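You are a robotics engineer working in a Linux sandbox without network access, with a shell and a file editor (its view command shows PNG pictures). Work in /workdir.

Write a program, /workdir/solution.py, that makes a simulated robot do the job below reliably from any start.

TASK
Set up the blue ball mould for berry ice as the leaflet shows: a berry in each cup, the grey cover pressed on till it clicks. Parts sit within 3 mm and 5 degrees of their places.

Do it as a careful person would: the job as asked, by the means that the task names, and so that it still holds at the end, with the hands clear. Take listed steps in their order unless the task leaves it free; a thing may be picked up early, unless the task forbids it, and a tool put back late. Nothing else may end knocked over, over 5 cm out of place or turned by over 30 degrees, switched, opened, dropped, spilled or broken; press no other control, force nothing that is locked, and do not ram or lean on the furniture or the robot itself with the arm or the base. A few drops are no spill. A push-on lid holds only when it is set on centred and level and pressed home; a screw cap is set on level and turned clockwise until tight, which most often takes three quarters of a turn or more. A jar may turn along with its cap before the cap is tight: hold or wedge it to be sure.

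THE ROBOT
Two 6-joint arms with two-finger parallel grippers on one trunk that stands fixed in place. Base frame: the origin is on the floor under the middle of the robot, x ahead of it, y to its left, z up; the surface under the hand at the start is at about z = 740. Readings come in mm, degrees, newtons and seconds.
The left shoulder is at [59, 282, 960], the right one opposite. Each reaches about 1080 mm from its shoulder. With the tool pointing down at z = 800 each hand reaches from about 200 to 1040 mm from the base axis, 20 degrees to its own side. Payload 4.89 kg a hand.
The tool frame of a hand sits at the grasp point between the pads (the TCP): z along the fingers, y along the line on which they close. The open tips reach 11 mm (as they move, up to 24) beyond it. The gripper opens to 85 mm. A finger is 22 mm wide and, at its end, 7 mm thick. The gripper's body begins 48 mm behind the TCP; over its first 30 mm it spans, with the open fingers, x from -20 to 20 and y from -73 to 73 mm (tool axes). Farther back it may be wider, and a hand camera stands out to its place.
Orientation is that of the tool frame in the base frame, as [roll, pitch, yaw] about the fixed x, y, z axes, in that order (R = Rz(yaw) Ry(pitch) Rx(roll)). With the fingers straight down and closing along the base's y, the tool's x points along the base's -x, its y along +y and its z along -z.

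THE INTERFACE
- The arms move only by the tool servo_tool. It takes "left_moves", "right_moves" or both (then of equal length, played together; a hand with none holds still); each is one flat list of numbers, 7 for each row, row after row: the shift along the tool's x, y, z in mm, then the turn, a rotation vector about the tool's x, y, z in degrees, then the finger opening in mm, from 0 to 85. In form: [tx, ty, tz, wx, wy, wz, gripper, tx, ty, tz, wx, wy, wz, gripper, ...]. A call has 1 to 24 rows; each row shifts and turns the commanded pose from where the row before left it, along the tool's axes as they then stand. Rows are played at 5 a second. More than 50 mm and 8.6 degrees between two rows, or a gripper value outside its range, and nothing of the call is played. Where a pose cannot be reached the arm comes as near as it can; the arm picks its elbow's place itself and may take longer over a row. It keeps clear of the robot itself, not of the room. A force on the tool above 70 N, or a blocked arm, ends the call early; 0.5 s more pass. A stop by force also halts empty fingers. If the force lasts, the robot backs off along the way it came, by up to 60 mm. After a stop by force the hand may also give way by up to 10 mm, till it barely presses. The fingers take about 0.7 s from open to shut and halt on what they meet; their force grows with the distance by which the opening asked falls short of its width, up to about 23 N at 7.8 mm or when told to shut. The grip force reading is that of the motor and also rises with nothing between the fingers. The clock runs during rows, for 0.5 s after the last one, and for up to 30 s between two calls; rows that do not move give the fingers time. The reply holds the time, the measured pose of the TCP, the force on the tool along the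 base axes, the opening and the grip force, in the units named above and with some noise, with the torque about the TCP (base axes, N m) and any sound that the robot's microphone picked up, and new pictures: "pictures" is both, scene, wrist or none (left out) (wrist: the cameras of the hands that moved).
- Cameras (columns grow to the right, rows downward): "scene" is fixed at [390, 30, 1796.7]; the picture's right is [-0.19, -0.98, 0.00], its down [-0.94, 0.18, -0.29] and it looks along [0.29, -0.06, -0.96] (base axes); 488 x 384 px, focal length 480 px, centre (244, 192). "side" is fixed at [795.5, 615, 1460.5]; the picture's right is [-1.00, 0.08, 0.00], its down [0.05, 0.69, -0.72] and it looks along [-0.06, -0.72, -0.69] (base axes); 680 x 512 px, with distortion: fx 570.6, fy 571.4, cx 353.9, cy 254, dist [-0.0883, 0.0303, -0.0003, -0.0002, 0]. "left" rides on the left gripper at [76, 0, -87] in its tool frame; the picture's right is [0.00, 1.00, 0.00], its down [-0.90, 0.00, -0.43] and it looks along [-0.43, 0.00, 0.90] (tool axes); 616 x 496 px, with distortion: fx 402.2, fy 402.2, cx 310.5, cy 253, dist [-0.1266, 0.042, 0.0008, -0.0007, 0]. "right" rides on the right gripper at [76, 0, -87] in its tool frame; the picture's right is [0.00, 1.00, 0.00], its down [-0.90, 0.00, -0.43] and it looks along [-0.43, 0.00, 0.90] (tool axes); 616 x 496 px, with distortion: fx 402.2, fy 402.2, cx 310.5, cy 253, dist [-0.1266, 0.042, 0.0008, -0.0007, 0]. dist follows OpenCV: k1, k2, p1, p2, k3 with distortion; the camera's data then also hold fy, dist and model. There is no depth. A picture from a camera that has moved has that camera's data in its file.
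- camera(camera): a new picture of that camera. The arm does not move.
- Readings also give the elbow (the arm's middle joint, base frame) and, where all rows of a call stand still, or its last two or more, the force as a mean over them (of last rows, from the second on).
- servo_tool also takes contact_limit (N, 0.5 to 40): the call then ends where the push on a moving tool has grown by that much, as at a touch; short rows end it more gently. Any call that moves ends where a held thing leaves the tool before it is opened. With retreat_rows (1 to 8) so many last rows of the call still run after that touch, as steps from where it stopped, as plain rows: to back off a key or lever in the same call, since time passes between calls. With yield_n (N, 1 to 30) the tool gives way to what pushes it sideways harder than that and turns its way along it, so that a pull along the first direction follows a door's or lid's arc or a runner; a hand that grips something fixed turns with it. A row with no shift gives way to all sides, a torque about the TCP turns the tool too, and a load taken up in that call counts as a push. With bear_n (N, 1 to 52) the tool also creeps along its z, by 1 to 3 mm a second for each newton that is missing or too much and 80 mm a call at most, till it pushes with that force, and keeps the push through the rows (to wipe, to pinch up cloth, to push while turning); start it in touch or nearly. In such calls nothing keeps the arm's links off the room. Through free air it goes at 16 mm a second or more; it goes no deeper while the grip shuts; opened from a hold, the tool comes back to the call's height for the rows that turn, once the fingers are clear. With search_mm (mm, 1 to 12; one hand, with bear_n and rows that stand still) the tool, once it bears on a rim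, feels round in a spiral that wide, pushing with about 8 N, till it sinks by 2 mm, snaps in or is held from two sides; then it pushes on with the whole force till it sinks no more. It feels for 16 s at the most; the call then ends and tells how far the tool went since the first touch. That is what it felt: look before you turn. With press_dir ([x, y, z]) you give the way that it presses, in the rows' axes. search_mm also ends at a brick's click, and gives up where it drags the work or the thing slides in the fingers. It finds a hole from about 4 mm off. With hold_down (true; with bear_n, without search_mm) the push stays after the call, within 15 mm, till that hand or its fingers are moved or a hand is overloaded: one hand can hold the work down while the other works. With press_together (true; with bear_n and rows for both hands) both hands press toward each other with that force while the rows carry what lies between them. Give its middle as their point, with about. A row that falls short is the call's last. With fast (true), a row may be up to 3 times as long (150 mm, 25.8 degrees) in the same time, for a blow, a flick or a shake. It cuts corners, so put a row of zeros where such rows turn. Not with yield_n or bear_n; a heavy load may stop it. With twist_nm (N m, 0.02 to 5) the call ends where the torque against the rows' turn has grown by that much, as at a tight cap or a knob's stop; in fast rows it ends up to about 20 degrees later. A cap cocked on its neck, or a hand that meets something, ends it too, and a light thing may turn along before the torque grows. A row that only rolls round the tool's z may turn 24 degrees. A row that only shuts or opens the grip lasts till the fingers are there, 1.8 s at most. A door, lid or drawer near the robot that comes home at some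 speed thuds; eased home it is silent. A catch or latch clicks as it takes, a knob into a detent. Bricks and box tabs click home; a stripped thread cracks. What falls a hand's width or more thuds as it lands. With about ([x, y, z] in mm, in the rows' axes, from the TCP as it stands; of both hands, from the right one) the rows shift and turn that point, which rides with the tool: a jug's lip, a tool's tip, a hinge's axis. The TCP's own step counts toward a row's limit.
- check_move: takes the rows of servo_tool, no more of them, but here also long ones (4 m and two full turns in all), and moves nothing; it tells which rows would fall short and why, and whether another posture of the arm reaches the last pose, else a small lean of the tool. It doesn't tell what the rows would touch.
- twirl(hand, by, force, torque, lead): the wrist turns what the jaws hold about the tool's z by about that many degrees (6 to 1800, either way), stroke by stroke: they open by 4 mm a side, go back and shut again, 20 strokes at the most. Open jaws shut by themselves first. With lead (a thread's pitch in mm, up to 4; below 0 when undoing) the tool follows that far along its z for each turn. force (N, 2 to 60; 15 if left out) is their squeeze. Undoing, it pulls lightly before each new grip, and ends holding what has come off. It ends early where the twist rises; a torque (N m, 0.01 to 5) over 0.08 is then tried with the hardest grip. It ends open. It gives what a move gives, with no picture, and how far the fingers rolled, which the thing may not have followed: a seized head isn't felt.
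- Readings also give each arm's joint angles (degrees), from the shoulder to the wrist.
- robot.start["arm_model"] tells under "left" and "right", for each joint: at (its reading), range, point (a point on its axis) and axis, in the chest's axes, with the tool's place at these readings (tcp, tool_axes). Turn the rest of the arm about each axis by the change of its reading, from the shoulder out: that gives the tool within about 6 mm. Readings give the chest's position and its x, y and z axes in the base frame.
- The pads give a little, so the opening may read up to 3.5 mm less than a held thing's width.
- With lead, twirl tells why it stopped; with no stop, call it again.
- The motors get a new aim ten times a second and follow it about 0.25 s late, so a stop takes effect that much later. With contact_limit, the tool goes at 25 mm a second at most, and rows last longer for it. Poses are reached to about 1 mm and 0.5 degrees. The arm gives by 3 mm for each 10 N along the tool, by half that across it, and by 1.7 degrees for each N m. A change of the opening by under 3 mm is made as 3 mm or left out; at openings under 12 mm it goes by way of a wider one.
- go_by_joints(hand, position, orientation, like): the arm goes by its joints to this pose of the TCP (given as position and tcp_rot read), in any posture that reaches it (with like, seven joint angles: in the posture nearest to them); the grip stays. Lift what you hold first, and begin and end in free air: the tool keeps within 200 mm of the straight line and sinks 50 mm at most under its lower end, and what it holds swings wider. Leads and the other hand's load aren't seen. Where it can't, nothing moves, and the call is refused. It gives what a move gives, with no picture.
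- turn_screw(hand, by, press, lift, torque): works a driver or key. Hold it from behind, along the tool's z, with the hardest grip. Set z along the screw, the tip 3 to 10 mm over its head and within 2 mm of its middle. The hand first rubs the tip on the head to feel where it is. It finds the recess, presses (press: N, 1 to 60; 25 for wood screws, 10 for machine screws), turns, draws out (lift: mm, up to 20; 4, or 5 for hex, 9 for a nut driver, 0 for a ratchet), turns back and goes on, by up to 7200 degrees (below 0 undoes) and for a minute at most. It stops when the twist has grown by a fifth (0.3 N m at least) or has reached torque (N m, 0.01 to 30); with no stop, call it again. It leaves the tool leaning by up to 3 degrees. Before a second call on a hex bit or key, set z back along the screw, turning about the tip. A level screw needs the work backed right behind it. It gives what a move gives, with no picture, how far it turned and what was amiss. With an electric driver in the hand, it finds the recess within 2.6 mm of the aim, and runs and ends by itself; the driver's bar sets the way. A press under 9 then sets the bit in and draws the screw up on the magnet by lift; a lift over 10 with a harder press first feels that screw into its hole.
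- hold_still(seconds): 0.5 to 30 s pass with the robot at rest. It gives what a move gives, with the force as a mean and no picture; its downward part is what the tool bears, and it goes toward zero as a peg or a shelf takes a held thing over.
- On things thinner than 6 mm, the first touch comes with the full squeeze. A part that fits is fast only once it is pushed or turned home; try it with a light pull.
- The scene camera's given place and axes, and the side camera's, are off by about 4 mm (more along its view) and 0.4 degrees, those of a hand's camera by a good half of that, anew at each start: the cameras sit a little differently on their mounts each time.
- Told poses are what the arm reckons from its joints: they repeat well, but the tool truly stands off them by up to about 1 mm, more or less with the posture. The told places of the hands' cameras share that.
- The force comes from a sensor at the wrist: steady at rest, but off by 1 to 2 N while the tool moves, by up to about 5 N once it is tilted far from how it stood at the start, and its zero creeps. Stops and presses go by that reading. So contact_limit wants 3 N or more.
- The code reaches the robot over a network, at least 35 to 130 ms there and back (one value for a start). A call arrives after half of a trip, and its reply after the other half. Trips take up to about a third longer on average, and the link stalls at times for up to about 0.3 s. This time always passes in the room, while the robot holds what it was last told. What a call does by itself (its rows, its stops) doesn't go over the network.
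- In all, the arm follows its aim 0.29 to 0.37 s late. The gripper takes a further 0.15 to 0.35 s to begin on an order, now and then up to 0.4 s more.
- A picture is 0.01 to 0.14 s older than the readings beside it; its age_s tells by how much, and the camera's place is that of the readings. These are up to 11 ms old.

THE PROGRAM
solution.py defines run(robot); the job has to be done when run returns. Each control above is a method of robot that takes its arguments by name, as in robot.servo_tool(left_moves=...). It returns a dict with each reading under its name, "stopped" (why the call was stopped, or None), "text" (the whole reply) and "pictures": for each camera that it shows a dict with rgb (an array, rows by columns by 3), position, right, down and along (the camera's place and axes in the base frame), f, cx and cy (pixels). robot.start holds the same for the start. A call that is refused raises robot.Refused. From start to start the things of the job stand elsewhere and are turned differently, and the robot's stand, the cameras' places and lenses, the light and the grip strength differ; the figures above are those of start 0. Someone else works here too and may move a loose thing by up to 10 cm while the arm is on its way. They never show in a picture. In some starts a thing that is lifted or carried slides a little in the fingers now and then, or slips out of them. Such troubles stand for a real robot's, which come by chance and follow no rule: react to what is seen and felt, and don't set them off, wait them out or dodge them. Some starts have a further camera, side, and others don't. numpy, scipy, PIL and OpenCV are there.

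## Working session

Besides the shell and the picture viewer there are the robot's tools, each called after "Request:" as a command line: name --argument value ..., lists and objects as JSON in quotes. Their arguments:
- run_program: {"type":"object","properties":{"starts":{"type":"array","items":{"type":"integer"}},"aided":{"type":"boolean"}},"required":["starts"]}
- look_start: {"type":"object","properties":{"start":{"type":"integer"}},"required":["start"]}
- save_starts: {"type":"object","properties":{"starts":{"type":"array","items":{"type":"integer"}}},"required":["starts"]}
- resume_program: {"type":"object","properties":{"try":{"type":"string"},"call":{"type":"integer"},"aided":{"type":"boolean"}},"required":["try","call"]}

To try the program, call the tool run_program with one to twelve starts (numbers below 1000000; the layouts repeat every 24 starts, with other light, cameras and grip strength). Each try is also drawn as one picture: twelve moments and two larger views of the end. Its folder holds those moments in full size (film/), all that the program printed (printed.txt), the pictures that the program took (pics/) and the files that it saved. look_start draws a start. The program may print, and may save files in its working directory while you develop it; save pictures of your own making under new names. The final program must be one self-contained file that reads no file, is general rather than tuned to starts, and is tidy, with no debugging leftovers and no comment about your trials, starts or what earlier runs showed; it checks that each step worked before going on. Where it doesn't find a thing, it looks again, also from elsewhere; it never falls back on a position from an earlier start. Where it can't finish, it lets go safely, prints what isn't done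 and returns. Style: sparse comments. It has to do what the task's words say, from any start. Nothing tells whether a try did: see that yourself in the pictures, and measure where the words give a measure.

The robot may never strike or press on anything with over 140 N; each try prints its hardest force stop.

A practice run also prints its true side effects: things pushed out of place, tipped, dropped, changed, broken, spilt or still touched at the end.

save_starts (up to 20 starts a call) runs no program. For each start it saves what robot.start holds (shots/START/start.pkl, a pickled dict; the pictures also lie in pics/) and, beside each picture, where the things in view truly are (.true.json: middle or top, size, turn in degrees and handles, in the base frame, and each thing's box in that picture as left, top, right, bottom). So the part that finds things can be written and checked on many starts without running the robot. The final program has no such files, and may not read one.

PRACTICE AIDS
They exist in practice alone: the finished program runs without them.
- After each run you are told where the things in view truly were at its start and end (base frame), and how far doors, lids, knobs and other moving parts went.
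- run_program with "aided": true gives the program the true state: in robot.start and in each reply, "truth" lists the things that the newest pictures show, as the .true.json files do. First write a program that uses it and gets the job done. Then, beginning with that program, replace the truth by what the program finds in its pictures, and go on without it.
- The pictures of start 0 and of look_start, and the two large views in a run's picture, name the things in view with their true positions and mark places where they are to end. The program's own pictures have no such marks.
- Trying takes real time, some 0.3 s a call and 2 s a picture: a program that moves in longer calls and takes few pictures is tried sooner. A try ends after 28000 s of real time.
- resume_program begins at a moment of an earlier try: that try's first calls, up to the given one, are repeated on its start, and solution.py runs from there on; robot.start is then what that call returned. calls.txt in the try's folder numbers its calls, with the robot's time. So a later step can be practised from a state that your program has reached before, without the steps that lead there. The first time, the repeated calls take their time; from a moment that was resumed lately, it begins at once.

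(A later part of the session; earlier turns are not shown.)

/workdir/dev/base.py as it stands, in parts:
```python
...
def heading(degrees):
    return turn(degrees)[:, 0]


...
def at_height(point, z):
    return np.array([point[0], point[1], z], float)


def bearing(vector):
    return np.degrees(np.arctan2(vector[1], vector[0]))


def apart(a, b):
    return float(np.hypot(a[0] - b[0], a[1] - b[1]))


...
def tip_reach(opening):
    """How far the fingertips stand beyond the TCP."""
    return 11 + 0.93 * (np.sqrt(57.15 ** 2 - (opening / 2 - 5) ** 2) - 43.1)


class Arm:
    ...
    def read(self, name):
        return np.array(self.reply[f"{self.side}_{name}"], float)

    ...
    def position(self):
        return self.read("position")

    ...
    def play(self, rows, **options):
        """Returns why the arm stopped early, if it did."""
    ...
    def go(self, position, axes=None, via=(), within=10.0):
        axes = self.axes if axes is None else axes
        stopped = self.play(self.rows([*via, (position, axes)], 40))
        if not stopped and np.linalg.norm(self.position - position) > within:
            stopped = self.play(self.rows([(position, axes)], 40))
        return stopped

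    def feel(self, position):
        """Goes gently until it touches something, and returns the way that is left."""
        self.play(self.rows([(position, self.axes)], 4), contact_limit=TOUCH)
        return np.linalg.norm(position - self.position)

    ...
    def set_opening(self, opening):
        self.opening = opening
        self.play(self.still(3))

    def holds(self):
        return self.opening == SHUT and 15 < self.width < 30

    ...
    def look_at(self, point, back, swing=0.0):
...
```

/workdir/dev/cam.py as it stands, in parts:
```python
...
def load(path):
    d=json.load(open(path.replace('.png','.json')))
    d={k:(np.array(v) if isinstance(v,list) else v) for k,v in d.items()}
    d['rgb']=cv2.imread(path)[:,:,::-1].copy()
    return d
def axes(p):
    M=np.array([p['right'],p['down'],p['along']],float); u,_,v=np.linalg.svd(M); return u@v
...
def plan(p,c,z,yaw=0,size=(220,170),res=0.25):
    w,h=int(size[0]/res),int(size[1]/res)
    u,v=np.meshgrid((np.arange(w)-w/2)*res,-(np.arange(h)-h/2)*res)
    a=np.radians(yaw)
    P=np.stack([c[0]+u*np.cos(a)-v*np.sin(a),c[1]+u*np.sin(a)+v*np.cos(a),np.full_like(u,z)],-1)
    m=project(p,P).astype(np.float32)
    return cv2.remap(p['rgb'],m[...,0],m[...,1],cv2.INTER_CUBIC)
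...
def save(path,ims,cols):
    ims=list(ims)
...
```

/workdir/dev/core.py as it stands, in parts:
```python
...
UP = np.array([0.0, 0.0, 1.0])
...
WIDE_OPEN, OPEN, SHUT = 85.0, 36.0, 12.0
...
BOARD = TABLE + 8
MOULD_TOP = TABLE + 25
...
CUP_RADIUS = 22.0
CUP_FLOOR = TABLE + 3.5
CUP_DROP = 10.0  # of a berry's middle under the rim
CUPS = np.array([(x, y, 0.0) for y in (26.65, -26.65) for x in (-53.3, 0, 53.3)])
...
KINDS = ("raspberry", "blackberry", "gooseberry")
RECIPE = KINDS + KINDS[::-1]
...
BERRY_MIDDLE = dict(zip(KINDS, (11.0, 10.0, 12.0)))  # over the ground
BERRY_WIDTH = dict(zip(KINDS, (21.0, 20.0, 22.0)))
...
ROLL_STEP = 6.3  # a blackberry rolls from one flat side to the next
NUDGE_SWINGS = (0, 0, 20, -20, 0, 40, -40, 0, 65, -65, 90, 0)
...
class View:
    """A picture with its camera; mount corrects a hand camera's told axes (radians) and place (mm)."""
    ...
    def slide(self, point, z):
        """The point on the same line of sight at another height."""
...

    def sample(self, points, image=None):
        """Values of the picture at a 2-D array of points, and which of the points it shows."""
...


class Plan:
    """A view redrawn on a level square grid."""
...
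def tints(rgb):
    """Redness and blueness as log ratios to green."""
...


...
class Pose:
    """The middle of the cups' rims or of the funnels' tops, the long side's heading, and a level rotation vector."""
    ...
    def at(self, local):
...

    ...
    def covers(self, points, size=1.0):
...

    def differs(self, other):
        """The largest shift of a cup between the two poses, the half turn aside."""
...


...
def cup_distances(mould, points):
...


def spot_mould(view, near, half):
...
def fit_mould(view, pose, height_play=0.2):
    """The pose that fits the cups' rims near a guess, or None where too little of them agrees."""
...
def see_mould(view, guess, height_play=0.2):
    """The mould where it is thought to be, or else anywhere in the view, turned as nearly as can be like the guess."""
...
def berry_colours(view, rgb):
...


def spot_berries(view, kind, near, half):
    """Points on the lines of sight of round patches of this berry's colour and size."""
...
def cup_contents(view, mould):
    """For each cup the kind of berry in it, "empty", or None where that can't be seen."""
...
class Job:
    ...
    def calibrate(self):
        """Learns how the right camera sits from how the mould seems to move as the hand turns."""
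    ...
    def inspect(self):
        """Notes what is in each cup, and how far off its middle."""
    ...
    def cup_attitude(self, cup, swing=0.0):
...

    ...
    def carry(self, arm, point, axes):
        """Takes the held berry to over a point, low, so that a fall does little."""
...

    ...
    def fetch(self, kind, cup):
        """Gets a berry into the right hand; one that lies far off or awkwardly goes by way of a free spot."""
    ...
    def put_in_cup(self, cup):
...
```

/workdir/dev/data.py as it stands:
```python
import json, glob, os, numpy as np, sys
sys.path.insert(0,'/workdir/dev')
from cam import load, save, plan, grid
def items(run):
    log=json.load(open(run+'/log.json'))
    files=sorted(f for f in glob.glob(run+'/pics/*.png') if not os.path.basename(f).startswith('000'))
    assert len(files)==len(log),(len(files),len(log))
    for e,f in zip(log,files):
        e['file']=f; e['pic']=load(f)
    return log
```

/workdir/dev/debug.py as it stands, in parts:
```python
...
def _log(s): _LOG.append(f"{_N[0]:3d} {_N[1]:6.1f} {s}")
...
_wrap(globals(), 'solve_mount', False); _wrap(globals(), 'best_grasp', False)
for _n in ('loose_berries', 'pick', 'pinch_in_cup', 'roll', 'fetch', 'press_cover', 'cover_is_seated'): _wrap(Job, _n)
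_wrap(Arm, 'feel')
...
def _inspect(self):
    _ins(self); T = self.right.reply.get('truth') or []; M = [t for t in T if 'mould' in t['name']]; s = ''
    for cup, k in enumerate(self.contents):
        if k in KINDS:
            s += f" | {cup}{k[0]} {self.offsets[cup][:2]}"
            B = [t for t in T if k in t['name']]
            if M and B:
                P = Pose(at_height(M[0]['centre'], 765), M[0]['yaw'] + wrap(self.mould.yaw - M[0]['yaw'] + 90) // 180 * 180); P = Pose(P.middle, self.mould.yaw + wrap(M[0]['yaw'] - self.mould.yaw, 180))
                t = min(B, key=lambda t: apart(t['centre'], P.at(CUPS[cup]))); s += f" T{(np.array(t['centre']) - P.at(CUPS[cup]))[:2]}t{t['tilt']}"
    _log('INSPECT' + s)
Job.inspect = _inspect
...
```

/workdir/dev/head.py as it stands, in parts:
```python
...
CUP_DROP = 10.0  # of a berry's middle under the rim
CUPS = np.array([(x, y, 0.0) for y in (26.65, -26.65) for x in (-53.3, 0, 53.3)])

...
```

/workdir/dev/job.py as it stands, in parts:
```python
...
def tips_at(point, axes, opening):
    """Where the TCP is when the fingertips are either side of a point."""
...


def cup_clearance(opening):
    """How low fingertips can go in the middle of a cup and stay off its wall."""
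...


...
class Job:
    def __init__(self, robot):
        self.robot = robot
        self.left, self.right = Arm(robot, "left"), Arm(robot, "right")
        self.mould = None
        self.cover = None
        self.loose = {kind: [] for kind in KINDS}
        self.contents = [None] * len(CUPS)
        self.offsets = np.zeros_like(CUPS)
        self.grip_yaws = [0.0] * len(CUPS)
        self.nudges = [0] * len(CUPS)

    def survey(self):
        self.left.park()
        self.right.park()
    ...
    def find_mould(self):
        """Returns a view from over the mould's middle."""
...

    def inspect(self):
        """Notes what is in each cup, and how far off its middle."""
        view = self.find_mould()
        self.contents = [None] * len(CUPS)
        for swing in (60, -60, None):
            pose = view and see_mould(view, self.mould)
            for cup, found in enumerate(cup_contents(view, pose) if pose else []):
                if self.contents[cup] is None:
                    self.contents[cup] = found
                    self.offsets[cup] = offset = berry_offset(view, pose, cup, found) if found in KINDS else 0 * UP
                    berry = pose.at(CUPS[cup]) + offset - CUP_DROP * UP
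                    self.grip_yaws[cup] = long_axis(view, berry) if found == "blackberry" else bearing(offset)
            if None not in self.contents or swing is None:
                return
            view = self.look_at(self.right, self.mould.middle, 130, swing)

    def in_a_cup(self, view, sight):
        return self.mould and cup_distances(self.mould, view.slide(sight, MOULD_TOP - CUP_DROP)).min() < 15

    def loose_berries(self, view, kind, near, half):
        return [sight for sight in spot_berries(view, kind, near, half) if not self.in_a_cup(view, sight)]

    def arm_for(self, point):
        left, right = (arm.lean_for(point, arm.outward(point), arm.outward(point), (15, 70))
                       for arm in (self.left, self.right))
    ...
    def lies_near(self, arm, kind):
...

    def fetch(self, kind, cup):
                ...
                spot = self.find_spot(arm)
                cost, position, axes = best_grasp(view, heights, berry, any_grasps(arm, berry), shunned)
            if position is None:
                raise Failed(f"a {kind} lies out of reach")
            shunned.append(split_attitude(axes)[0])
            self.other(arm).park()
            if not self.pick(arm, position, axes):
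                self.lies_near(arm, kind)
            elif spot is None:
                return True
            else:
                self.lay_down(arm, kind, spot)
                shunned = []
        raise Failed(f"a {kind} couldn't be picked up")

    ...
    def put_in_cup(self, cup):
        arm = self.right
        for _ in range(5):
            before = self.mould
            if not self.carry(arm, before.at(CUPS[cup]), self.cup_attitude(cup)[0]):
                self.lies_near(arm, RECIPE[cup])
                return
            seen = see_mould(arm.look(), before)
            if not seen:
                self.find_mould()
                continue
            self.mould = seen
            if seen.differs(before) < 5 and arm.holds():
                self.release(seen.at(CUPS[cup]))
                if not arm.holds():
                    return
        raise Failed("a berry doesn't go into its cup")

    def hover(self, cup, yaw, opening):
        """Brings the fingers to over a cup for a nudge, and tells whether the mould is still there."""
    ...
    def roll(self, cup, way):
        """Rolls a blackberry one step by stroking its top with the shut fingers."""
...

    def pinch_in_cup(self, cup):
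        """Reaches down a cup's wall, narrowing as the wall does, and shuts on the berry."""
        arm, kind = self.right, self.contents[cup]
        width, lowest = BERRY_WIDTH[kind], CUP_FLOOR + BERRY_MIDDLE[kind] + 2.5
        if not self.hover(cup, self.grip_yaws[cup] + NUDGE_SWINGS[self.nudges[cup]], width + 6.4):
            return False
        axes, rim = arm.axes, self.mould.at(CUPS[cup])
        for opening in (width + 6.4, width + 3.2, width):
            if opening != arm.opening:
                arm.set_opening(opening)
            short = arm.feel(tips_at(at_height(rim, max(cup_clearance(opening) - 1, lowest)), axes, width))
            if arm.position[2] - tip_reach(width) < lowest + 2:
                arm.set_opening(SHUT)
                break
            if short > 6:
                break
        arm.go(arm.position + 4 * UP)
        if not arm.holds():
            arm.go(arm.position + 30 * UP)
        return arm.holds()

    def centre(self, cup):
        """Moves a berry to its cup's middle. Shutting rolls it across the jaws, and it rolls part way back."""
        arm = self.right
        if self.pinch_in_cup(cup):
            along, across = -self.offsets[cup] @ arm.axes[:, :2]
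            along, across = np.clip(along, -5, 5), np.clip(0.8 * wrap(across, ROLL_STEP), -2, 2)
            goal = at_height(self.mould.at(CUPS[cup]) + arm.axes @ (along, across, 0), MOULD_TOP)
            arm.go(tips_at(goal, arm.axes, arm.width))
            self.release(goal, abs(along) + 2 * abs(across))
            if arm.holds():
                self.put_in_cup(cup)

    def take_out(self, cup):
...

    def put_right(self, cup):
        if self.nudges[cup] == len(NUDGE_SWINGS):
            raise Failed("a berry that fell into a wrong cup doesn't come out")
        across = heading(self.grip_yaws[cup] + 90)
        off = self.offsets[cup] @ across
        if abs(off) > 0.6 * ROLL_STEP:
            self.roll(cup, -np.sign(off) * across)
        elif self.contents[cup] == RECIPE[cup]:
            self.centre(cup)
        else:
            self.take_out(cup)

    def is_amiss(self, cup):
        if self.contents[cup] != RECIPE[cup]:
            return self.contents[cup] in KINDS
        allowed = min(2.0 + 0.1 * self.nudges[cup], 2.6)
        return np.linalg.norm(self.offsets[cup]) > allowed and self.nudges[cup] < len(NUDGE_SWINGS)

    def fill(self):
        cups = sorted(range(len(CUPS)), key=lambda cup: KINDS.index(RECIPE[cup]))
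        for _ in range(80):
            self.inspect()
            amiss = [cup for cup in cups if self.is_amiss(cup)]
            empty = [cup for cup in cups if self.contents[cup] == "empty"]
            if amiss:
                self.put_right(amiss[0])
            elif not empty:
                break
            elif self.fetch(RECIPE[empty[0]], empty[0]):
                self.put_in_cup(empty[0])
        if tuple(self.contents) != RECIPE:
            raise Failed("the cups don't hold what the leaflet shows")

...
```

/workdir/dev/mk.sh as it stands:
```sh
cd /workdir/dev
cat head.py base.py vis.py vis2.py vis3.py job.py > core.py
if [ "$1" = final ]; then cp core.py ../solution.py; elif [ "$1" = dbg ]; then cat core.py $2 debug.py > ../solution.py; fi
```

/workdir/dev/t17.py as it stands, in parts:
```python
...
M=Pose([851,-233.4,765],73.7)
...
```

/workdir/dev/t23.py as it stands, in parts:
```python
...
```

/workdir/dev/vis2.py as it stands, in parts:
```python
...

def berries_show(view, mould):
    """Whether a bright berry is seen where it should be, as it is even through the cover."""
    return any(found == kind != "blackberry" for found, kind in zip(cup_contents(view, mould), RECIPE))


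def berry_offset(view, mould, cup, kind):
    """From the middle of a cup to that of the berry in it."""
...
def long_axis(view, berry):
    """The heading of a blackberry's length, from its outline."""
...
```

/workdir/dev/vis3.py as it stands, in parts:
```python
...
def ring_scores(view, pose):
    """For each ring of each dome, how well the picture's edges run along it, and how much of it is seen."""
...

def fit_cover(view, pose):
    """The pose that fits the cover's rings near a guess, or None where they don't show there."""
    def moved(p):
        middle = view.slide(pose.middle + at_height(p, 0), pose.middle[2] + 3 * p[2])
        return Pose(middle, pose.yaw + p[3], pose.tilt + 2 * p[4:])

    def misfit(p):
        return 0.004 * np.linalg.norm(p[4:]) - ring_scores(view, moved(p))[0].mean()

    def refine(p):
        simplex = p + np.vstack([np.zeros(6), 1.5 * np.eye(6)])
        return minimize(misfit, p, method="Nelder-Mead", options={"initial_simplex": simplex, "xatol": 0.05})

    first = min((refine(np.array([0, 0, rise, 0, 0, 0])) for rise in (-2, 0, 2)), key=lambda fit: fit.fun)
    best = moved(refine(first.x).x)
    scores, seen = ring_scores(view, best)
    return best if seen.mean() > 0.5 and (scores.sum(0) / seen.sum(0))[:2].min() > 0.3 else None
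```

```bash
cd /workdir/dev; python3 - <<'E'
s=open('vis3.py').read(); a=s.index('def fit_cover')
s=s[:a]+'''def refine_cover(view, pose, rises):
    def moved(p):
        middle = view.slide(pose.middle + at_height(p, 0), pose.middle[2] + 3 * p[2])
        return Pose(middle, pose.yaw + p[3], pose.tilt + 2 * p[4:])

    def misfit(p):
        return 0.004 * np.linalg.norm(p[4:]) - ring_scores(view, moved(p))[0].mean()

    def descend(p):
        simplex = p + np.vstack([np.zeros(6), 1.5 * np.eye(6)])
        return minimize(misfit, p, method="Nelder-Mead", options={"initial_simplex": simplex, "xatol": 0.05})

    best = min((descend(np.array([0, 0, rise / 3, 0, 0, 0])) for rise in rises), key=lambda fit: fit.fun)
    return moved(descend(best.x).x)


def fit_cover(view, guess):
    """The pose that fits the cover's rings near a guess, which may be a dome out; None where they don't show."""
    pose = refine_cover(view, guess, (-6, 0, 6))
    others = [Pose(pose.at(PITCH * heading(way)), pose.yaw, pose.tilt) for way in (0, 90, 180, 270)]
    others += [Pose(pose.at(PITCH / 2 ** 0.5 * heading(way)), pose.yaw + 90, pose.tilt) for way in (45, 135, 225, 315)]
    other = max(others, key=lambda other: ring_scores(view, other)[0].mean())
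    if ring_scores(view, other)[0].mean() > ring_scores(view, pose)[0].mean() + 0.03:
        pose = refine_cover(view, other, (0,))
    scores, seen = (values[:, :2] for values in ring_scores(view, pose))
    rings_show, domes_show = scores.sum(0) > 0.3 * seen.sum(0), scores.sum(1) > 0.2 * seen.sum(1) - 0.03
    return pose if seen.mean() > 0.5 and rings_show.all() and domes_show.all() else None
'''
open('vis3.py','w').write(s)
s=open('head.py').read()
s=s.replace('CUPS = np.array([(x, y, 0.0) for y in (26.65, -26.65) for x in (-53.3, 0, 53.3)])','PITCH = 53.3\nCUPS = PITCH * np.array([(x, y, 0.0) for y in (0.5, -0.5) for x in (-1, 0, 1)])')
open('head.py','w').write(s)
E
sh mk.sh; cd ..; python3 dev/t23.py | awk '$7>4 || NF<8'; cat > dev/t24.py <<'E'
from t3 import *
import pickle
out=[]
for r in ('028_start1','028_start5'):
    for i,(pic,mount,hand,T,mid,yaw) in enumerate(pickle.load(open(f'runs/{r}/views.pkl','rb'))):
        t=[t for t in T if 'dome' in t['name']]
        if not t or hand[0][2]>880 or apart(hand[0],t[0]['centre'])>35 or t[0]['tilt']>4: continue
        t=t[0]; v=View(pic,mount,hand); g=Pose(np.array(t['centre'])+[1,-1,21],t['yaw']+1); p=fit_cover(v,g)
        if p: sc,seen=ring_scores(v,p); out.append(f"{p.differs(Pose(t['centre'],t['yaw'])):.0f}/{(sc[:,:2].sum(1)/np.maximum(seen[:,:2].sum(1),.01)).min():.2f}")
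        else: out.append('NONE')
print(*out)
E
python3 dev/t24.py
```

```text
1 35 971 776.0 13 off 5 tilt 14 [0.63 0.64 0.39 0.57 0.51 0.39] 1.0
1 36 902 776.0 13 off 5 tilt 14 [0.7  0.63 0.48 0.61 0.55 0.44] 1.0
5 50 972 780.0 15 off 7 tilt 15 [0.52 0.6  0.62 0.56 0.62 0.79] 1.0
5 51 901 780.0 15 off 6 tilt 15 [0.6  0.54 0.61 0.58 0.64 0.74] 1.0
45 49.69084811210632
1/0.50 2/0.37 1/0.53 2/0.23 2/0.51 1/-0.04 2/0.06 3/0.51 1/0.00 1/0.06 2/0.51 1/0.28 3/0.16 1/0.51 1/0.00 2/0.57 1/0.48 2/0.03 1/0.52 2/0.00 1/0.50 3/0.19 2/0.51 1/0.00 2/0.50 1/0.49 1/0.48 1/0.08 1/0.55 1/0.36 1/0.57 1/-0.02 1/0.57 1/0.47 2/0.17 1/0.54 1/0.40 0/0.02 1/0.56 1/0.55 1/0.11 1/0.52 1/0.40 1/0.18 1/0.56 1/0.33 1/0.00 2/0.55 1/0.17 2/0.52 1/0.39 1/-0.06
```

```bash
cd /workdir/dev; cat > x11.py <<'E'


def run(robot):
    import pickle
    job = Job(robot); a = job.right; job.calibrate(); job.inspect(); rng = np.random.default_rng(int(robot.start['right_position'][0])); D = []
    kinds = list(rng.permutation(KINDS * 2))
    for i, kind in enumerate(kinds):
        cup = (0, 4, 2)[i // 2]
        job.fetch(kind, cup)
        if i % 2 == 0: job.put_in_cup(cup); job.inspect(); continue
        job.carry(a, job.mould.at(CUPS[cup]) + heading(rng.uniform(0, 360)) * rng.uniform(2, 18), job.cup_attitude(cup)[0]); a.set_opening(OPEN)
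        job.inspect(); rim = job.mould.at(CUPS[cup])
        print(kinds[i - 1][:5], kind[:5], job.contents[cup], job.offsets[cup][:2], [(t['name'][7:12], np.round(t['centre'] - at_height(rim, 0)), t['tilt']) for t in a.reply['truth'] if 'frozen' in t['name'] and apart(t['centre'], rim) < 45])
    for back, swing in ((160, 0), (130, 60), (130, -60), (80, 0)):
        v = job.look_at(a, job.mould.middle, back, swing)
        D.append((v.picture, a.mount, (a.position, a.axes, a.width), a.reply['truth'], job.mould.middle, job.mould.yaw))
    pickle.dump(D, open('views.pkl', 'wb'))
E
sh mk.sh dbg x11.py
```

```text
(no output)
```

Request:
run_program --starts '[4,11,23]' --aided true

```text
start 4: the program ran to its end; ended at 189 s after 112 calls; force stops 0; side effects: none; picture: runs/029_start4/film.png
truly, at the start (base frame, mm): blue ball mould middle [842.0, -300.0, 753.0], turned 62.0 degrees; frozen raspberry middle [662.0, -73.0, 751.0], turned -35.0 degrees; frozen raspberry middle [769.0, -22.0, 759.0], turned -169.0 degrees; frozen blackberry middle [683.0, 91.0, 758.0], turned 116.0 degrees; frozen blackberry middle [815.0, 3.0, 758.0], turned 171.0 degrees; frozen gooseberry middle [779.0, -129.0, 752.0], turned 78.0 degrees; frozen gooseberry middle [714.0, -25.0, 760.0], turned -22.0 degrees; grey dome cover middle [806.0, -545.0, 767.0], turned 41.0 degrees; green cover board middle [802.0, -559.0, 745.0], turned -88.0 degrees; white berry board middle [774.0, 38.0, 745.0], turned -79.0 degrees; berry ice leaflet middle [1072.0, -286.0, 873.0], turned -91.0 degrees
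truly, at the end (base frame, mm): blue ball mould middle [842.0, -297.0, 753.0], turned 63.0 degrees; frozen raspberry middle [849.0, -245.0, 756.0], turned -26.0 degrees; frozen raspberry middle [794.0, -334.0, 755.0], turned 175.0 degrees; frozen blackberry middle [866.0, -301.0, 753.0], turned 92.0 degrees; frozen blackberry middle [787.0, -319.0, 767.0], turned 85.0 degrees; frozen gooseberry middle [864.0, -321.0, 762.0], turned 70.0 degrees; frozen gooseberry middle [834.0, -228.0, 763.0], turned -30.0 degrees; grey dome cover middle [806.0, -545.0, 767.0], turned 41.0 degrees; berry ice leaflet middle [1072.0, -286.0, 873.0], turned -91.0 degrees; green cover board middle [802.0, -559.0, 745.0], turned -88.0 degrees; white berry board middle [774.0, 38.0, 745.0], turned -79.0 degrees
raspb black raspberry [ 0.4 -2.4] [('raspb', array([  1.,  -2., 755.]), 0), ('black', array([ -7.,  13., 768.]), 66)]
black goose gooseberry [  1.3 -11.3] [('black', array([  1.,   8., 753.]), 100), ('goose', array([ -1., -12., 762.]), 69)]
raspb goose raspberry [ 6.9 -6.7] [('raspb', array([  7.,  -8., 756.]), 38), ('goose', array([ -8.,   9., 763.]), 26)]
nudges [0, 0, 0, 0, 0, 0] events

start 11: the program ran to its end; ended at 322 s after 178 calls; force stops 0; side effects: none; picture: runs/029_start11/film.png
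truly, at the start (base frame, mm): blue ball mould middle [789.0, -116.0, 753.0], turned -67.0 degrees; frozen raspberry middle [773.0, 153.0, 759.0], turned 93.0 degrees; frozen raspberry middle [681.0, 143.0, 759.0], turned -142.0 degrees; frozen blackberry middle [877.0, 89.0, 758.0], turned 91.0 degrees; frozen blackberry middle [805.0, 241.0, 758.0], turned 63.0 degrees; frozen gooseberry middle [687.0, 72.0, 760.0], turned 38.0 degrees; frozen gooseberry middle [814.0, 133.0, 760.0], turned -20.0 degrees; grey dome cover middle [790.0, -383.0, 767.0], turned -71.0 degrees; green cover board middle [790.0, -383.0, 745.0], turned -71.0 degrees; white berry board middle [779.0, 154.0, 745.0], turned -90.0 degrees
truly, at the end (base frame, mm): blue ball mould middle [789.0, -116.0, 753.0], turned -67.0 degrees; frozen raspberry middle [756.0, -126.0, 755.0], turned 84.0 degrees; frozen raspberry middle [839.0, -161.0, 755.0], turned -176.0 degrees; frozen blackberry middle [804.0, -60.0, 760.0], turned 92.0 degrees; frozen blackberry middle [828.0, -145.0, 759.0], turned 115.0 degrees; frozen gooseberry middle [786.0, -53.0, 756.0], turned 33.0 degrees; frozen gooseberry middle [777.0, -126.0, 764.0], turned -28.0 degrees; grey dome cover middle [790.0, -383.0, 767.0], turned -71.0 degrees; berry ice leaflet middle [1059.0, -84.0, 873.0], turned -90.0 degrees; green cover board middle [790.0, -383.0, 745.0], turned -71.0 degrees; white berry board middle [779.0, 154.0, 745.0], turned -90.0 degrees
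goose black gooseberry [-6.5  5.1] [('black', array([ 13.,  -3., 760.]), 121), ('goose', array([ -6.,   4., 756.]), 4)]
raspb goose raspberry [-8.   0.6] [('raspb', array([ -7.,   1., 755.]), 2), ('goose', array([ 14.,   1., 764.]), 18)]
raspb black raspberry [ 6.6 -6.3] [('raspb', array([  6.,  -6., 755.]), 1), ('black', array([ -5.,  10., 759.]), 88)]
nudges [0, 0, 0, 0, 0, 0] events

start 23: the program ran to its end; ended at 292 s after 164 calls; force stops 0; side effects: none; picture: runs/029_start23/film.png
truly, at the start (base frame, mm): blue ball mould middle [846.0, -118.0, 753.0], turned 80.0 degrees; frozen raspberry middle [763.0, 150.0, 759.0], turned 94.0 degrees; frozen raspberry middle [676.0, 123.0, 751.0], turned 70.0 degrees; frozen blackberry middle [784.0, 50.0, 758.0], turned 140.0 degrees; frozen blackberry middle [939.0, 161.0, 758.0], turned -33.0 degrees; frozen gooseberry middle [795.0, 188.0, 760.0], turned -88.0 degrees; frozen gooseberry middle [943.0, 246.0, 760.0], turned -53.0 degrees; grey dome cover middle [829.0, -427.0, 767.0], turned -59.0 degrees; white berry board middle [845.0, 150.0, 745.0], turned -90.0 degrees; green cover board middle [814.0, -416.0, 745.0], turned -100.0 degrees
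truly, at the end (base frame, mm): blue ball mould middle [845.0, -115.0, 753.0], turned 80.0 degrees; frozen raspberry middle [879.0, -117.0, 755.0], turned 79.0 degrees; frozen raspberry middle [816.0, -158.0, 755.0], turned 45.0 degrees; frozen blackberry middle [800.0, -167.0, 762.0], turned 107.0 degrees; frozen blackberry middle [861.0, -124.0, 758.0], turned -77.0 degrees; frozen gooseberry middle [829.0, -60.0, 756.0], turned -104.0 degrees; frozen gooseberry middle [819.0, -45.0, 771.0], turned -80.0 degrees; grey dome cover middle [829.0, -427.0, 767.0], turned -59.0 degrees; berry ice leaflet middle [1103.0, -140.0, 873.0], turned -90.0 degrees; white berry board middle [845.0, 150.0, 745.0], turned -90.0 degrees; green cover board middle [814.0, -416.0, 745.0], turned -100.0 degrees
raspb black raspberry [6.3 4.9] [('raspb', array([  7.,   4., 755.]), 3), ('black', array([ -9.,  -6., 762.]), 42)]
raspb black raspberry [8.8 2.7] [('raspb', array([  9.,   2., 755.]), 2), ('black', array([ -9.,  -5., 759.]), 138)]
goose goose gooseberry [-1.3  5.1] [('goose', array([  1.,  -3., 756.]), 0), ('goose', array([ -9.,  12., 771.]), 52)]
nudges [0, 0, 0, 0, 0, 0] events
```

```bash
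cd /workdir; cat > dev/t25.py <<'E'
from t3 import *
import pickle
ims=[]
for r in ('029_start4','029_start11','029_start23'):
    for k,(pic,mount,hand,T,mid,yaw) in enumerate(pickle.load(open(f'runs/{r}/views.pkl','rb'))):
        v=View(pic,mount,hand); M=see_mould(v,Pose(mid,yaw))
        g=np.stack(np.meshgrid(np.arange(-85,85,0.45),np.arange(-58,58,0.45)),-1); g=np.concatenate([g,0*g[...,:1]-5],-1)
        ims.append(np.clip((v.sample((M or Pose(mid,yaw)).at(g))[0]/255)**0.7*255,0,255).astype(np.uint8))
        if M: print(r[4:],k,cup_contents(v,M),[(kind[0],[(int(cup_distances(M,p).argmin()),round(cup_distances(M,v.slide(p,755)).min())) for p in spot_berries(v,kind,mid,110) if M.covers(p)]) for kind in KINDS])
save('v/a.png',ims,4)
E
python3 dev/t25.py | sed "s/'//g; s/berry//g"
```

```text
start4 0 [rasp, empty, rasp, empty, goose, empty] [(r, [(2, 10), (0, 4)]), (b, [(4, 9), (0, 10)]), (g, [(4, 12)])]
start4 1 [rasp, empty, rasp, empty, goose, empty] [(r, [(2, 8), (0, 3)]), (b, [(4, 11), (0, 15)]), (g, [(4, 9), (2, 14)])]
start4 2 [rasp, empty, rasp, empty, black, empty] [(r, [(2, 11), (0, 6)]), (b, [(4, 8), (0, 9)]), (g, [(4, 14), (2, 9)])]
start4 3 [rasp, empty, rasp, empty, goose, empty] [(r, [(2, 10), (0, 5)]), (b, [(4, 9), (0, 10)]), (g, [(4, 13), (2, 9)])]
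start11 0 [goose, empty, rasp, empty, rasp, empty] [(r, [(4, 8), (2, 9)]), (b, [(2, 10), (0, 14)]), (g, [(4, 15), (0, 8)])]
start11 1 [None, empty, rasp, empty, rasp, empty] [(r, [(4, 9), (2, 8)]), (b, [(2, 11), (0, 12)]), (g, [(4, 13), (0, 11)])]
start11 2 [goose, empty, rasp, empty, rasp, empty] [(r, [(4, 8), (2, 10)]), (b, [(2, 7), (0, 14)]), (g, [(4, 14), (0, 7)])]
start11 3 [goose, empty, rasp, empty, rasp, empty] [(r, [(4, 8), (2, 10)]), (b, [(2, 9), (0, 15)]), (g, [(4, 16), (0, 8)])]
start23 0 [rasp, empty, goose, empty, rasp, empty] [(r, [(4, 9), (0, 8)]), (b, [(4, 9), (0, 10)]), (g, [(2, 1), (2, 14)])]
start23 1 [rasp, empty, goose, empty, rasp, empty] [(r, [(4, 9), (0, 8)]), (b, [(4, 9), (0, 11)]), (g, [(2, 2), (2, 22)])]
start23 2 [rasp, empty, goose, empty, rasp, empty] [(r, [(4, 8), (0, 7)]), (b, [(4, 10), (0, 13)]), (g, [(2, 1)])]
start23 3 [rasp, empty, goose, empty, rasp, empty] [(r, [(4, 10), (0, 8)]), (b, [(4, 8), (0, 10)]), (g, [(2, 1), (2, 17)])]
```

View /workdir/v/a.png

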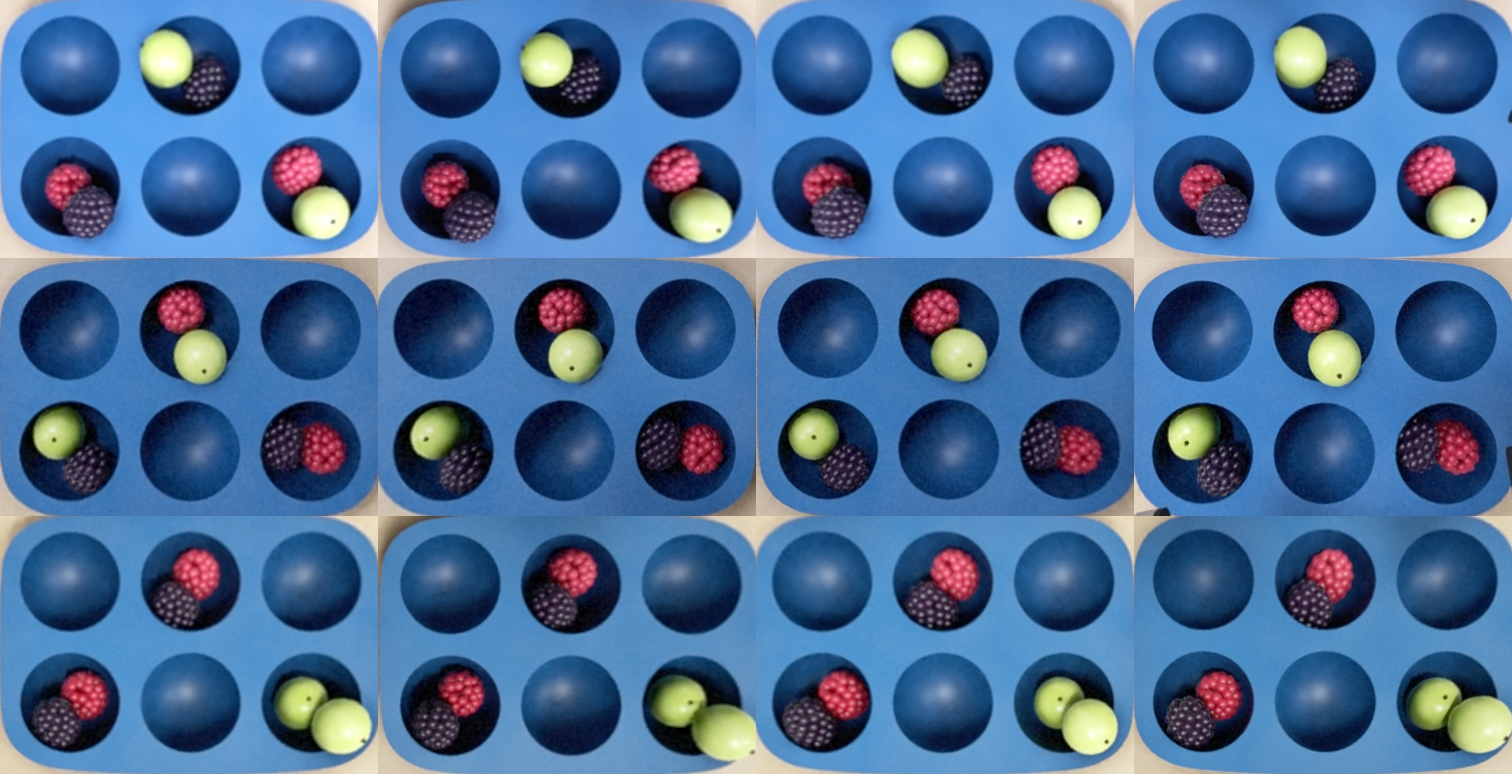

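```bash
cd /workdir; cat dev/data.py; sed -n 1,12p dev/cam.py; cat runs/020_start1/pics/222_right.json | head -c 600; echo; cat > dev/t26.py <<'E'
from t3 import *
import pickle,glob
from cam import load
def measure(view,mould,cup):
    rim=mould.at(CUPS[cup]); plan=Plan(view,rim-4*UP,26,0.5)
    rgb=cv2.GaussianBlur(plan.rgb,None,2)
    near=(np.linalg.norm(plan.points-rim,axis=-1)<26)&plan.seen&mould.covers(view.slide(plan.points,MOULD_TOP),0.98)
    mask=np.any(list(berry_colours(view,rgb).values()),axis=0)&near
    red,blue=tints(rgb)
    m2=mask&((red>0.05)|(blue<0))
    out=[]
    for m in (mask,m2):
        m=cv2.morphologyEx(m.astype(np.uint8),cv2.MORPH_OPEN,cv2.getStructuringElement(cv2.MORPH_ELLIPSE,(15,15)))>0
        out+=[m.sum()/4, np.sqrt(np.linalg.eigvalsh(np.cov(plan.points[m][:,:2].T))[1]) if m.sum()>9 else 0]
    return out
P=[];S=[]
for r in ('029_start4','029_start11','029_start23'):
    for k,(pic,mount,hand,T,mid,yaw) in enumerate(pickle.load(open(f'runs/{r}/views.pkl','rb'))):
        v=View(pic,mount,hand); M=see_mould(v,Pose(mid,yaw)); P+=[measure(v,M,c) for c in (0,2,4)]
print('pairs min',np.min(P,0),np.median(P,0))
for r in sorted(glob.glob('runs/018_*')+glob.glob('runs/020_*')):
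    S=[]
    for f in sorted(glob.glob(r+'/pics/*_right.png'))[8:-9]:
        pic=load(f)
        if not 990<pic['position'][2]<1030: continue
        v=View(pic); M=spot_mould(v,v.slide(v.place+100*v.axes[2],765),120); M=M and fit_mould(v,M,20)
        if M: M=Pose(v.slide(M.middle,765),M.yaw); S+=[measure(v,M,c) for c in range(6)]
    print(r,len(S),np.max(S,0))
E
python3 dev/t26.py
```

```text
import json, glob, os, numpy as np, sys
sys.path.insert(0,'/workdir/dev')
from cam import load, save, plan, grid
def items(run):
    log=json.load(open(run+'/log.json'))
    files=sorted(f for f in glob.glob(run+'/pics/*.png') if not os.path.basename(f).startswith('000'))
    assert len(files)==len(log),(len(files),len(log))
    for e,f in zip(log,files):
        e['file']=f; e['pic']=load(f)
    return log
import numpy as np, cv2, json
def load(path):
    d=json.load(open(path.replace('.png','.json')))
    d={k:(np.array(v) if isinstance(v,list) else v) for k,v in d.items()}
    d['rgb']=cv2.imread(path)[:,:,::-1].copy()
    return d
def axes(p):
    M=np.array([p['right'],p['down'],p['along']],float); u,_,v=np.linalg.svd(M); return u@v
def project(p,P):
    q=(np.asarray(P,float)-p['position'])@axes(p).T
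    x,y=q[...,0]/q[...,2],q[...,1]/q[...,2]
    k1,k2,p1,p2,k3=p.get('dist',np.zeros(5))
{"position": [774.1, -234.0, 1059.1], "right": [-0.0685, 0.9977, 0.001], "down": [0.9009, 0.0614, 0.4297], "along": [0.4286, 0.0304, -0.903], "f": 402.2, "cx": 310.5, "cy": 253.0, "fy": 402.2, "dist": [-0.1266, 0.042, 0.0008, -0.0007, 0], "model": "radial", "age_s": 0.096}
pairs min [415.75   6.95 320.75   5.53] [685.5   10.2  651.5   10.23]
runs/018_start0 54 [442.     6.96 436.5    6.44]
runs/018_start1 72 [443.5    7.19 438.     6.35]
runs/018_start2 48 [456.     7.18 450.     6.66]
runs/018_start3 30 [449.     6.8  442.25   6.28]
runs/020_start1 42 [425.75   7.06 420.25   6.45]
runs/020_start4 42 [442.75   6.97 438.75   6.67]
runs/020_start5 36 [462.5    6.93 454.5    6.5 ]
runs/020_start6 36 [436.75   6.92 436.75   6.29]
```

```bash
cd /workdir; python3 - <<'E'
s=open('dev/t26.py').read()
s=s.replace("    m2=mask&((red>0.05)|(blue<0))\n","    m2=(np.any(list(berry_colours(view,cv2.GaussianBlur(plan.rgb,None,3)).values()),axis=0)|((red>0)&(blue>0)))&near\n")
s=s.replace("print('pairs min'","print(np.round(P,1)[:,1],np.round(P,1)[:,3],sep='\\n');print('pairs min'")
open('dev/t26.py','w').write(s)
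E
python3 dev/t26.py
```

```text
[ 6.9  7.6 12.5  8.6 10.9 11.6  8.   7.4 12.   8.1  8.5 11.6 11.4 10.  12.8 10.8 10.1 12.4 11.1  9.6 12.6 11.2  9.8 13.  10.2 10.2 10.1  9.6 11.   9.8 10.7  9.  10.1 10.3 10.5  9.9]
[ 9.   7.3 12.2 10.  10.6 11.5  8.7  7.3 11.6  8.9  8.4 11.7 11.4  9.9 12.9 11.1 10.3 12.3 11.4  9.7 12.7 11.5  9.8 13.1 10.3 10.1  9.9 10.  11.  10.  10.9  8.9 10.2 10.4 10.4  9.8]
pairs min [415.75   6.95 402.75   7.26] [685.5   10.2  778.    10.32]
runs/018_start0 54 [442.     6.96 603.5    7.76]
runs/018_start1 72 [443.5    7.19 600.25   7.62]
runs/018_start2 48 [456.     7.18 636.     7.75]
runs/018_start3 30 [449.     6.8  599.75   7.63]
runs/020_start1 42 [425.75   7.06 605.5    7.55]
runs/020_start4 42 [442.75   6.97 577.     7.26]
runs/020_start5 36 [462.5    6.93 605.     7.98]
runs/020_start6 36 [436.75   6.92 609.5    7.29]
```

```bash
cd /workdir; python3 - <<'E'
s=open('dev/t26.py').read()
a=s.index("    mask=np.any"); b=s.index("P=[];S=[]")
s=s[:a]+'''    disc=cv2.getStructuringElement(cv2.MORPH_ELLIPSE,(17,17))
    masks=[cv2.morphologyEx((m&near).astype(np.uint8),cv2.MORPH_OPEN,disc)>0 for m in berry_colours(view,rgb).values()]
    areas=sorted(m.sum()/4 for m in masks); m=np.any(masks,axis=0)
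    sd=np.sqrt(np.linalg.eigvalsh(np.cov(plan.points[m][:,:2].T))[1]) if m.sum()>9 else 0
    n=sum(apart(view.slide(p,761),rim)<24 for k in KINDS for p in spot_berries(view,k,view.slide(rim,755),40))
    return [areas[2],areas[1],sd,n]
'''+s[b:]
s=s.replace("np.round(P,1)[:,1],np.round(P,1)[:,3]","*np.round(P,1).T[1:]")
open('dev/t26.py','w').write(s)
E
python3 dev/t26.py
```

```text
[ 66.5   0.   95.5 285.8 236.  221.2  70.   59.  240.8 113.5  91.2 186.8 329.5 331.  256.2 327.2 326.2 288.2 325.  311.5 303.  321.  325.  292.8 351.5   0.  315.2 313.5   0.  339.8 373.8   0.  333.
 348.    0.  306.8]
[ 7.3  5.9 12.4  8.7 10.7 11.8  7.8  7.3 12.   8.5  8.4 13.  10.9  9.9 13.1 10.6 10.1 12.4 10.9  9.6 12.7 11.   9.7 13.2 10.2 10.1  9.9  9.7 11.   9.8 10.7  8.8 10.1 10.3 10.5  9.7]
[2. 1. 2. 2. 2. 2. 2. 2. 2. 2. 2. 2. 2. 2. 2. 2. 2. 2. 2. 2. 2. 2. 2. 2. 2. 2. 2. 2. 2. 2. 2. 1. 2. 2. 2. 2.]
pairs min [230.5    0.     5.86   1.  ] [367.   290.5   10.18   2.  ]
runs/018_start0 54 [419.5    0.     6.95   1.  ]
runs/018_start1 72 [412.5    0.     7.18   1.  ]
runs/018_start2 48 [424.     0.     7.14   1.  ]
runs/018_start3 30 [438.75   0.     6.75   1.  ]
runs/020_start1 42 [418.5    0.     7.04   1.  ]
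runs/020_start4 42 [422.     0.     7.36   1.  ]
runs/020_start5 36 [427.75   0.     6.31   1.  ]
runs/020_start6 36 [436.     0.     6.91   1.  ]
```

```bash
cd /workdir/dev; python3 - <<'E'
def sub(f,a,b,n=1):
    s=open(f).read(); assert s.count(a)==n,(f,a[:50],s.count(a)); open(f,'w').write(s.replace(a,b))
sub('vis2.py','''def berries_show(''','''def shared_cups(view, mould):
    """Each cup that holds two berries, with the kind and offset of the outer one and the way from the other to it."""
    sights = [(kind, view.slide(sight, MOULD_TOP - 4)) for kind in KINDS
              for sight in spot_berries(view, kind, view.slide(mould.middle, BOARD + 7), 100)]
    for cup, rim in enumerate(mould.at(CUPS)):
        inside = sorted((berry for berry in sights if apart(berry[1], rim) < CUP_RADIUS),
                        key=lambda berry: apart(berry[1], rim))
        if len(inside) > 1:
            kind, outer = inside[-1]
            yield cup, kind, at_height(outer - rim, 0), bearing(outer - inside[0][1])


def berries_show(''')
s=open('job.py').read()
a=s.index('    def inspect'); b=s.index('    def in_a_cup')
s=s[:a]+'''    def inspect(self):
        """Notes what is in each cup, and how far off its middle. After a drop it looks from all sides."""
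        view = self.find_mould()
        self.contents, self.shared = [None] * len(CUPS), set()
        for swing in (60, -60, None):
            pose = view and see_mould(view, self.mould)
            if pose:
                self.note_cups(view, pose)
            if (None not in self.contents and (self.shared or not self.dropped)) or swing is None:
                return
            view = self.look_at(self.right, self.mould.middle, 130, swing)

    def note_cups(self, view, mould):
        for cup, found in enumerate(cup_contents(view, mould)):
            if self.contents[cup] is None:
                offset = berry_offset(view, mould, cup, found) if found in KINDS else 0 * UP
                berry = mould.at(CUPS[cup]) + offset - CUP_DROP * UP
                yaw = long_axis(view, berry) if found == "blackberry" else bearing(offset)
                self.contents[cup], self.offsets[cup], self.grip_yaws[cup] = found, offset, yaw
        for cup, *outer in shared_cups(view, mould):
            self.shared.add(cup)
            self.contents[cup], self.offsets[cup], self.grip_yaws[cup] = outer

'''+s[b:]
open('job.py','w').write(s)
sub('job.py','''        self.nudges = [0] * len(CUPS)
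''','''        self.nudges = [0] * len(CUPS)
        self.shared = set()
        self.dropped = False
''')
sub('job.py','''                self.lies_near(arm, RECIPE[cup])
                return
''','''                self.lies_near(arm, RECIPE[cup])
                self.dropped = True
                return
''')
sub('job.py','''            elif spot is None:
                return True
''','''            elif spot is None:
                self.dropped = False
                return True
''')
s=open('job.py').read()
a=s.index('    def pinch_in_cup'); b=s.index('    def centre')
s=s[:a]+'''    def pinch_in_cup(self, cup):
        """Reaches down a cup's wall, narrowing as the wall does, and shuts on the berry."""
        arm, kind, shared = self.right, self.contents[cup], cup in self.shared
        width, lowest = BERRY_WIDTH[kind], CUP_FLOOR + BERRY_MIDDLE[kind] + 2.5
        swing, shift = (0, self.nudges[cup] % 3 / 4) if shared else (NUDGE_SWINGS[self.nudges[cup]], 0)
        if not self.hover(cup, self.grip_yaws[cup] + swing, width + 6.4):
            return False
        axes, aim = arm.axes, self.mould.at(CUPS[cup]) + shift * self.offsets[cup]
        for opening in (width + 6.4, width + 3.2, width):
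            if opening != arm.opening:
                arm.set_opening(opening)
            short = arm.feel(tips_at(at_height(aim, max(cup_clearance(opening) - 1, lowest)), axes, width))
            deep = arm.position[2] - tip_reach(width) < lowest + 2
            if deep or short > 6:
                break
        if deep or shared:
            arm.set_opening(SHUT)
        arm.go(arm.position + 4 * UP)
        if not arm.holds():
            arm.go(arm.position + 30 * UP)
        return arm.holds()

'''+s[b:]
open('job.py','w').write(s)
sub('job.py','''        if abs(off) > 0.6 * ROLL_STEP:
            self.roll(cup, -np.sign(off) * across)
''','''        if cup in self.shared:
            self.take_out(cup)
        elif abs(off) > 0.6 * ROLL_STEP:
            self.roll(cup, -np.sign(off) * across)
''')
sub('job.py','''        if self.contents[cup] != RECIPE[cup]:
            return self.contents[cup] in KINDS
''','''        if self.contents[cup] != RECIPE[cup] or cup in self.shared:
            return self.contents[cup] in KINDS
''')
sub('job.py','if tuple(self.contents) != RECIPE:','if tuple(self.contents) != RECIPE or self.shared:')
sub('debug.py',"_log('INSPECT' + s)","_log('INSPECT' + s + (f' SHARED {self.shared}' if self.shared else ''))")
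sub('debug.py',"'roll', 'fetch', ","'roll', 'fetch', 'take_out', ")
E
cat > x12.py <<'E'


_carry, _plain = Job.carry, run
def run(robot):
    rng = np.random.default_rng(int(robot.start['right_position'][0] * 10)); left = [7]
    def carry(self, arm, point, axes):
        if left[0] and arm.holds() and self.mould.covers(point) and rng.random() < 0.55:
            left[0] -= 1
            rows = arm.rows([(tips_at(at_height(point, MOULD_TOP + 23), axes, arm.width), axes)], 40)
            k = max(0, len(rows) - int(rng.integers(2, 7)))
            for row in rows[k:]: row[6] = 28
            arm.play(rows); arm.set_opening(SHUT); _log(f"DROP at row {k} of {len(rows)}")
            return False
        return _carry(self, arm, point, axes)
    Job.carry = carry; Job.close = lambda self: None
    _plain(robot)
E
sh mk.sh dbg x12.py
```

```text
(no output)
```

Request:
run_program --starts '[7,9,15]' --aided true

```text
start 7: the program ran to its end; ended at 1154 s after 689 calls; force stops 0; side effects: none; picture: runs/030_start7/film.png
truly, at the start (base frame, mm): blue ball mould middle [882.0, -92.0, 753.0], turned -164.0 degrees; frozen raspberry middle [785.0, 305.0, 759.0], turned 127.0 degrees; frozen raspberry middle [742.0, 282.0, 759.0], turned 132.0 degrees; frozen blackberry middle [845.0, 210.0, 758.0], turned -114.0 degrees; frozen blackberry middle [809.0, 144.0, 758.0], turned 136.0 degrees; frozen gooseberry middle [876.0, 167.0, 760.0], turned 22.0 degrees; frozen gooseberry middle [978.0, 250.0, 752.0], turned -57.0 degrees; grey dome cover middle [811.0, -395.0, 767.0], turned -162.0 degrees; white berry board middle [828.0, 209.0, 745.0], turned -89.0 degrees; green cover board middle [814.0, -349.0, 745.0], turned -75.0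 degrees
truly, at the end (base frame, mm): blue ball mould middle [888.0, -88.0, 753.0], turned -165.0 degrees; frozen raspberry middle [946.0, -103.0, 753.0], turned 37.0 degrees; frozen raspberry middle [831.0, -77.0, 753.0], turned -37.0 degrees; frozen blackberry middle [895.0, -115.0, 753.0], turned 101.0 degrees; frozen blackberry middle [881.0, -64.0, 753.0], turned 74.0 degrees; frozen gooseberry middle [932.0, -49.0, 756.0], turned 5.0 degrees; frozen gooseberry middle [846.0, -130.0, 754.0], turned -67.0 degrees; grey dome cover middle [811.0, -395.0, 767.0], turned -162.0 degrees
The cover has clicked on. Each cup holds its berry, at most 2.3 mm off its middle.
nudges [4, 1, 0, 4, 1, 12] events 187:LEFTg12 211:LEFTg12 222:LEFTg12 247:LEFTg12 279:LEFTg12 537:LEFTg12 569:LEFTg12 636:LEFTg12 647:LEFTg12 657:LEFTg12

start 9: the program ran to its end; ended at 689 s after 367 calls; force stops 0; side effects: none; picture: runs/030_start9/film.png
truly, at the start (base frame, mm): blue ball mould middle [711.0, -108.0, 753.0], turned 98.0 degrees; frozen raspberry middle [834.0, 104.0, 759.0], turned -89.0 degrees; frozen raspberry middle [802.0, 185.0, 759.0], turned -84.0 degrees; frozen blackberry middle [691.0, 246.0, 758.0], turned 22.0 degrees; frozen blackberry middle [665.0, 126.0, 758.0], turned 133.0 degrees; frozen gooseberry middle [771.0, 258.0, 760.0], turned -145.0 degrees; frozen gooseberry middle [611.0, 138.0, 752.0], turned 44.0 degrees; grey dome cover middle [764.0, -444.0, 767.0], turned 21.0 degrees; green cover board middle [760.0, -412.0, 745.0], turned -71.0 degrees; white berry board middle [745.0, 150.0, 745.0], turned -90.0 degrees
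truly, at the end (base frame, mm): blue ball mould middle [714.0, -103.0, 753.0], turned 94.0 degrees; frozen raspberry middle [738.0, -48.0, 755.0], turned -102.0 degrees; frozen raspberry middle [692.0, -158.0, 755.0], turned -109.0 degrees; frozen blackberry middle [687.0, -105.0, 753.0], turned 77.0 degrees; frozen blackberry middle [741.0, -101.0, 753.0], turned 97.0 degrees; frozen gooseberry middle [685.0, -51.0, 756.0], turned -161.0 degrees; frozen gooseberry middle [743.0, -154.0, 756.0], turned 29.0 degrees; grey dome cover middle [764.0, -444.0, 767.0], turned 21.0 degrees; green cover board middle [760.0, -412.0, 745.0], turned -71.0 degrees
The cover has clicked on. Each cup holds its berry, at most 2.0 mm off its middle.
nudges [2, 0, 0, 0, 0, 0] events

start 15: the program ran to its end; ended at 1328 s after 778 calls; force stops 0; side effects: none; picture: runs/030_start15/film.png
truly, at the start (base frame, mm): blue ball mould middle [828.0, -56.0, 753.0], turned -172.0 degrees; frozen raspberry middle [703.0, 91.0, 759.0], turned 98.0 degrees; frozen raspberry middle [723.0, 301.0, 759.0], turned 46.0 degrees; frozen blackberry middle [724.0, 241.0, 758.0], turned -179.0 degrees; frozen blackberry middle [894.0, 268.0, 758.0], turned -125.0 degrees; frozen gooseberry middle [794.0, 322.0, 752.0], turned -125.0 degrees; frozen gooseberry middle [741.0, 83.0, 760.0], turned 174.0 degrees; grey dome cover middle [804.0, -293.0, 767.0], turned -113.0 degrees; white berry board middle [800.0, 185.0, 745.0], turned -96.0 degrees; green cover board middle [810.0, -314.0, 745.0], turned -95.0 degrees
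truly, at the end (base frame, mm): blue ball mould middle [834.0, -62.0, 753.0], turned -169.0 degrees; frozen raspberry middle [777.0, -47.0, 755.0], turned 155.0 degrees; frozen raspberry middle [890.0, -79.0, 755.0], turned 17.0 degrees; frozen blackberry middle [831.0, -37.0, 753.0], turned 103.0 degrees; frozen blackberry middle [839.0, -90.0, 753.0], turned -62.0 degrees; frozen gooseberry middle [785.0, -98.0, 754.0], turned 164.0 degrees; frozen gooseberry middle [876.0, -28.0, 754.0], turned 48.0 degrees; grey dome cover middle [804.0, -293.0, 767.0], turned -113.0 degrees
The cover has clicked on. Each cup holds its berry, at most 4.4 mm off its middle.
nudges [0, 0, 12, 11, 2, 0] events 218:LEFTg12 235:LEFTg12 250:LEFTg12 301:LEFTg12 314:LEFTg12 346:LEFTg12 360:LEFTg12 419:LEFTg12 574:LEFTg12 625:LEFTg12 635:LEFTg12 652:LEFTg12 662:LEFTg12 691:LEFTg12
```

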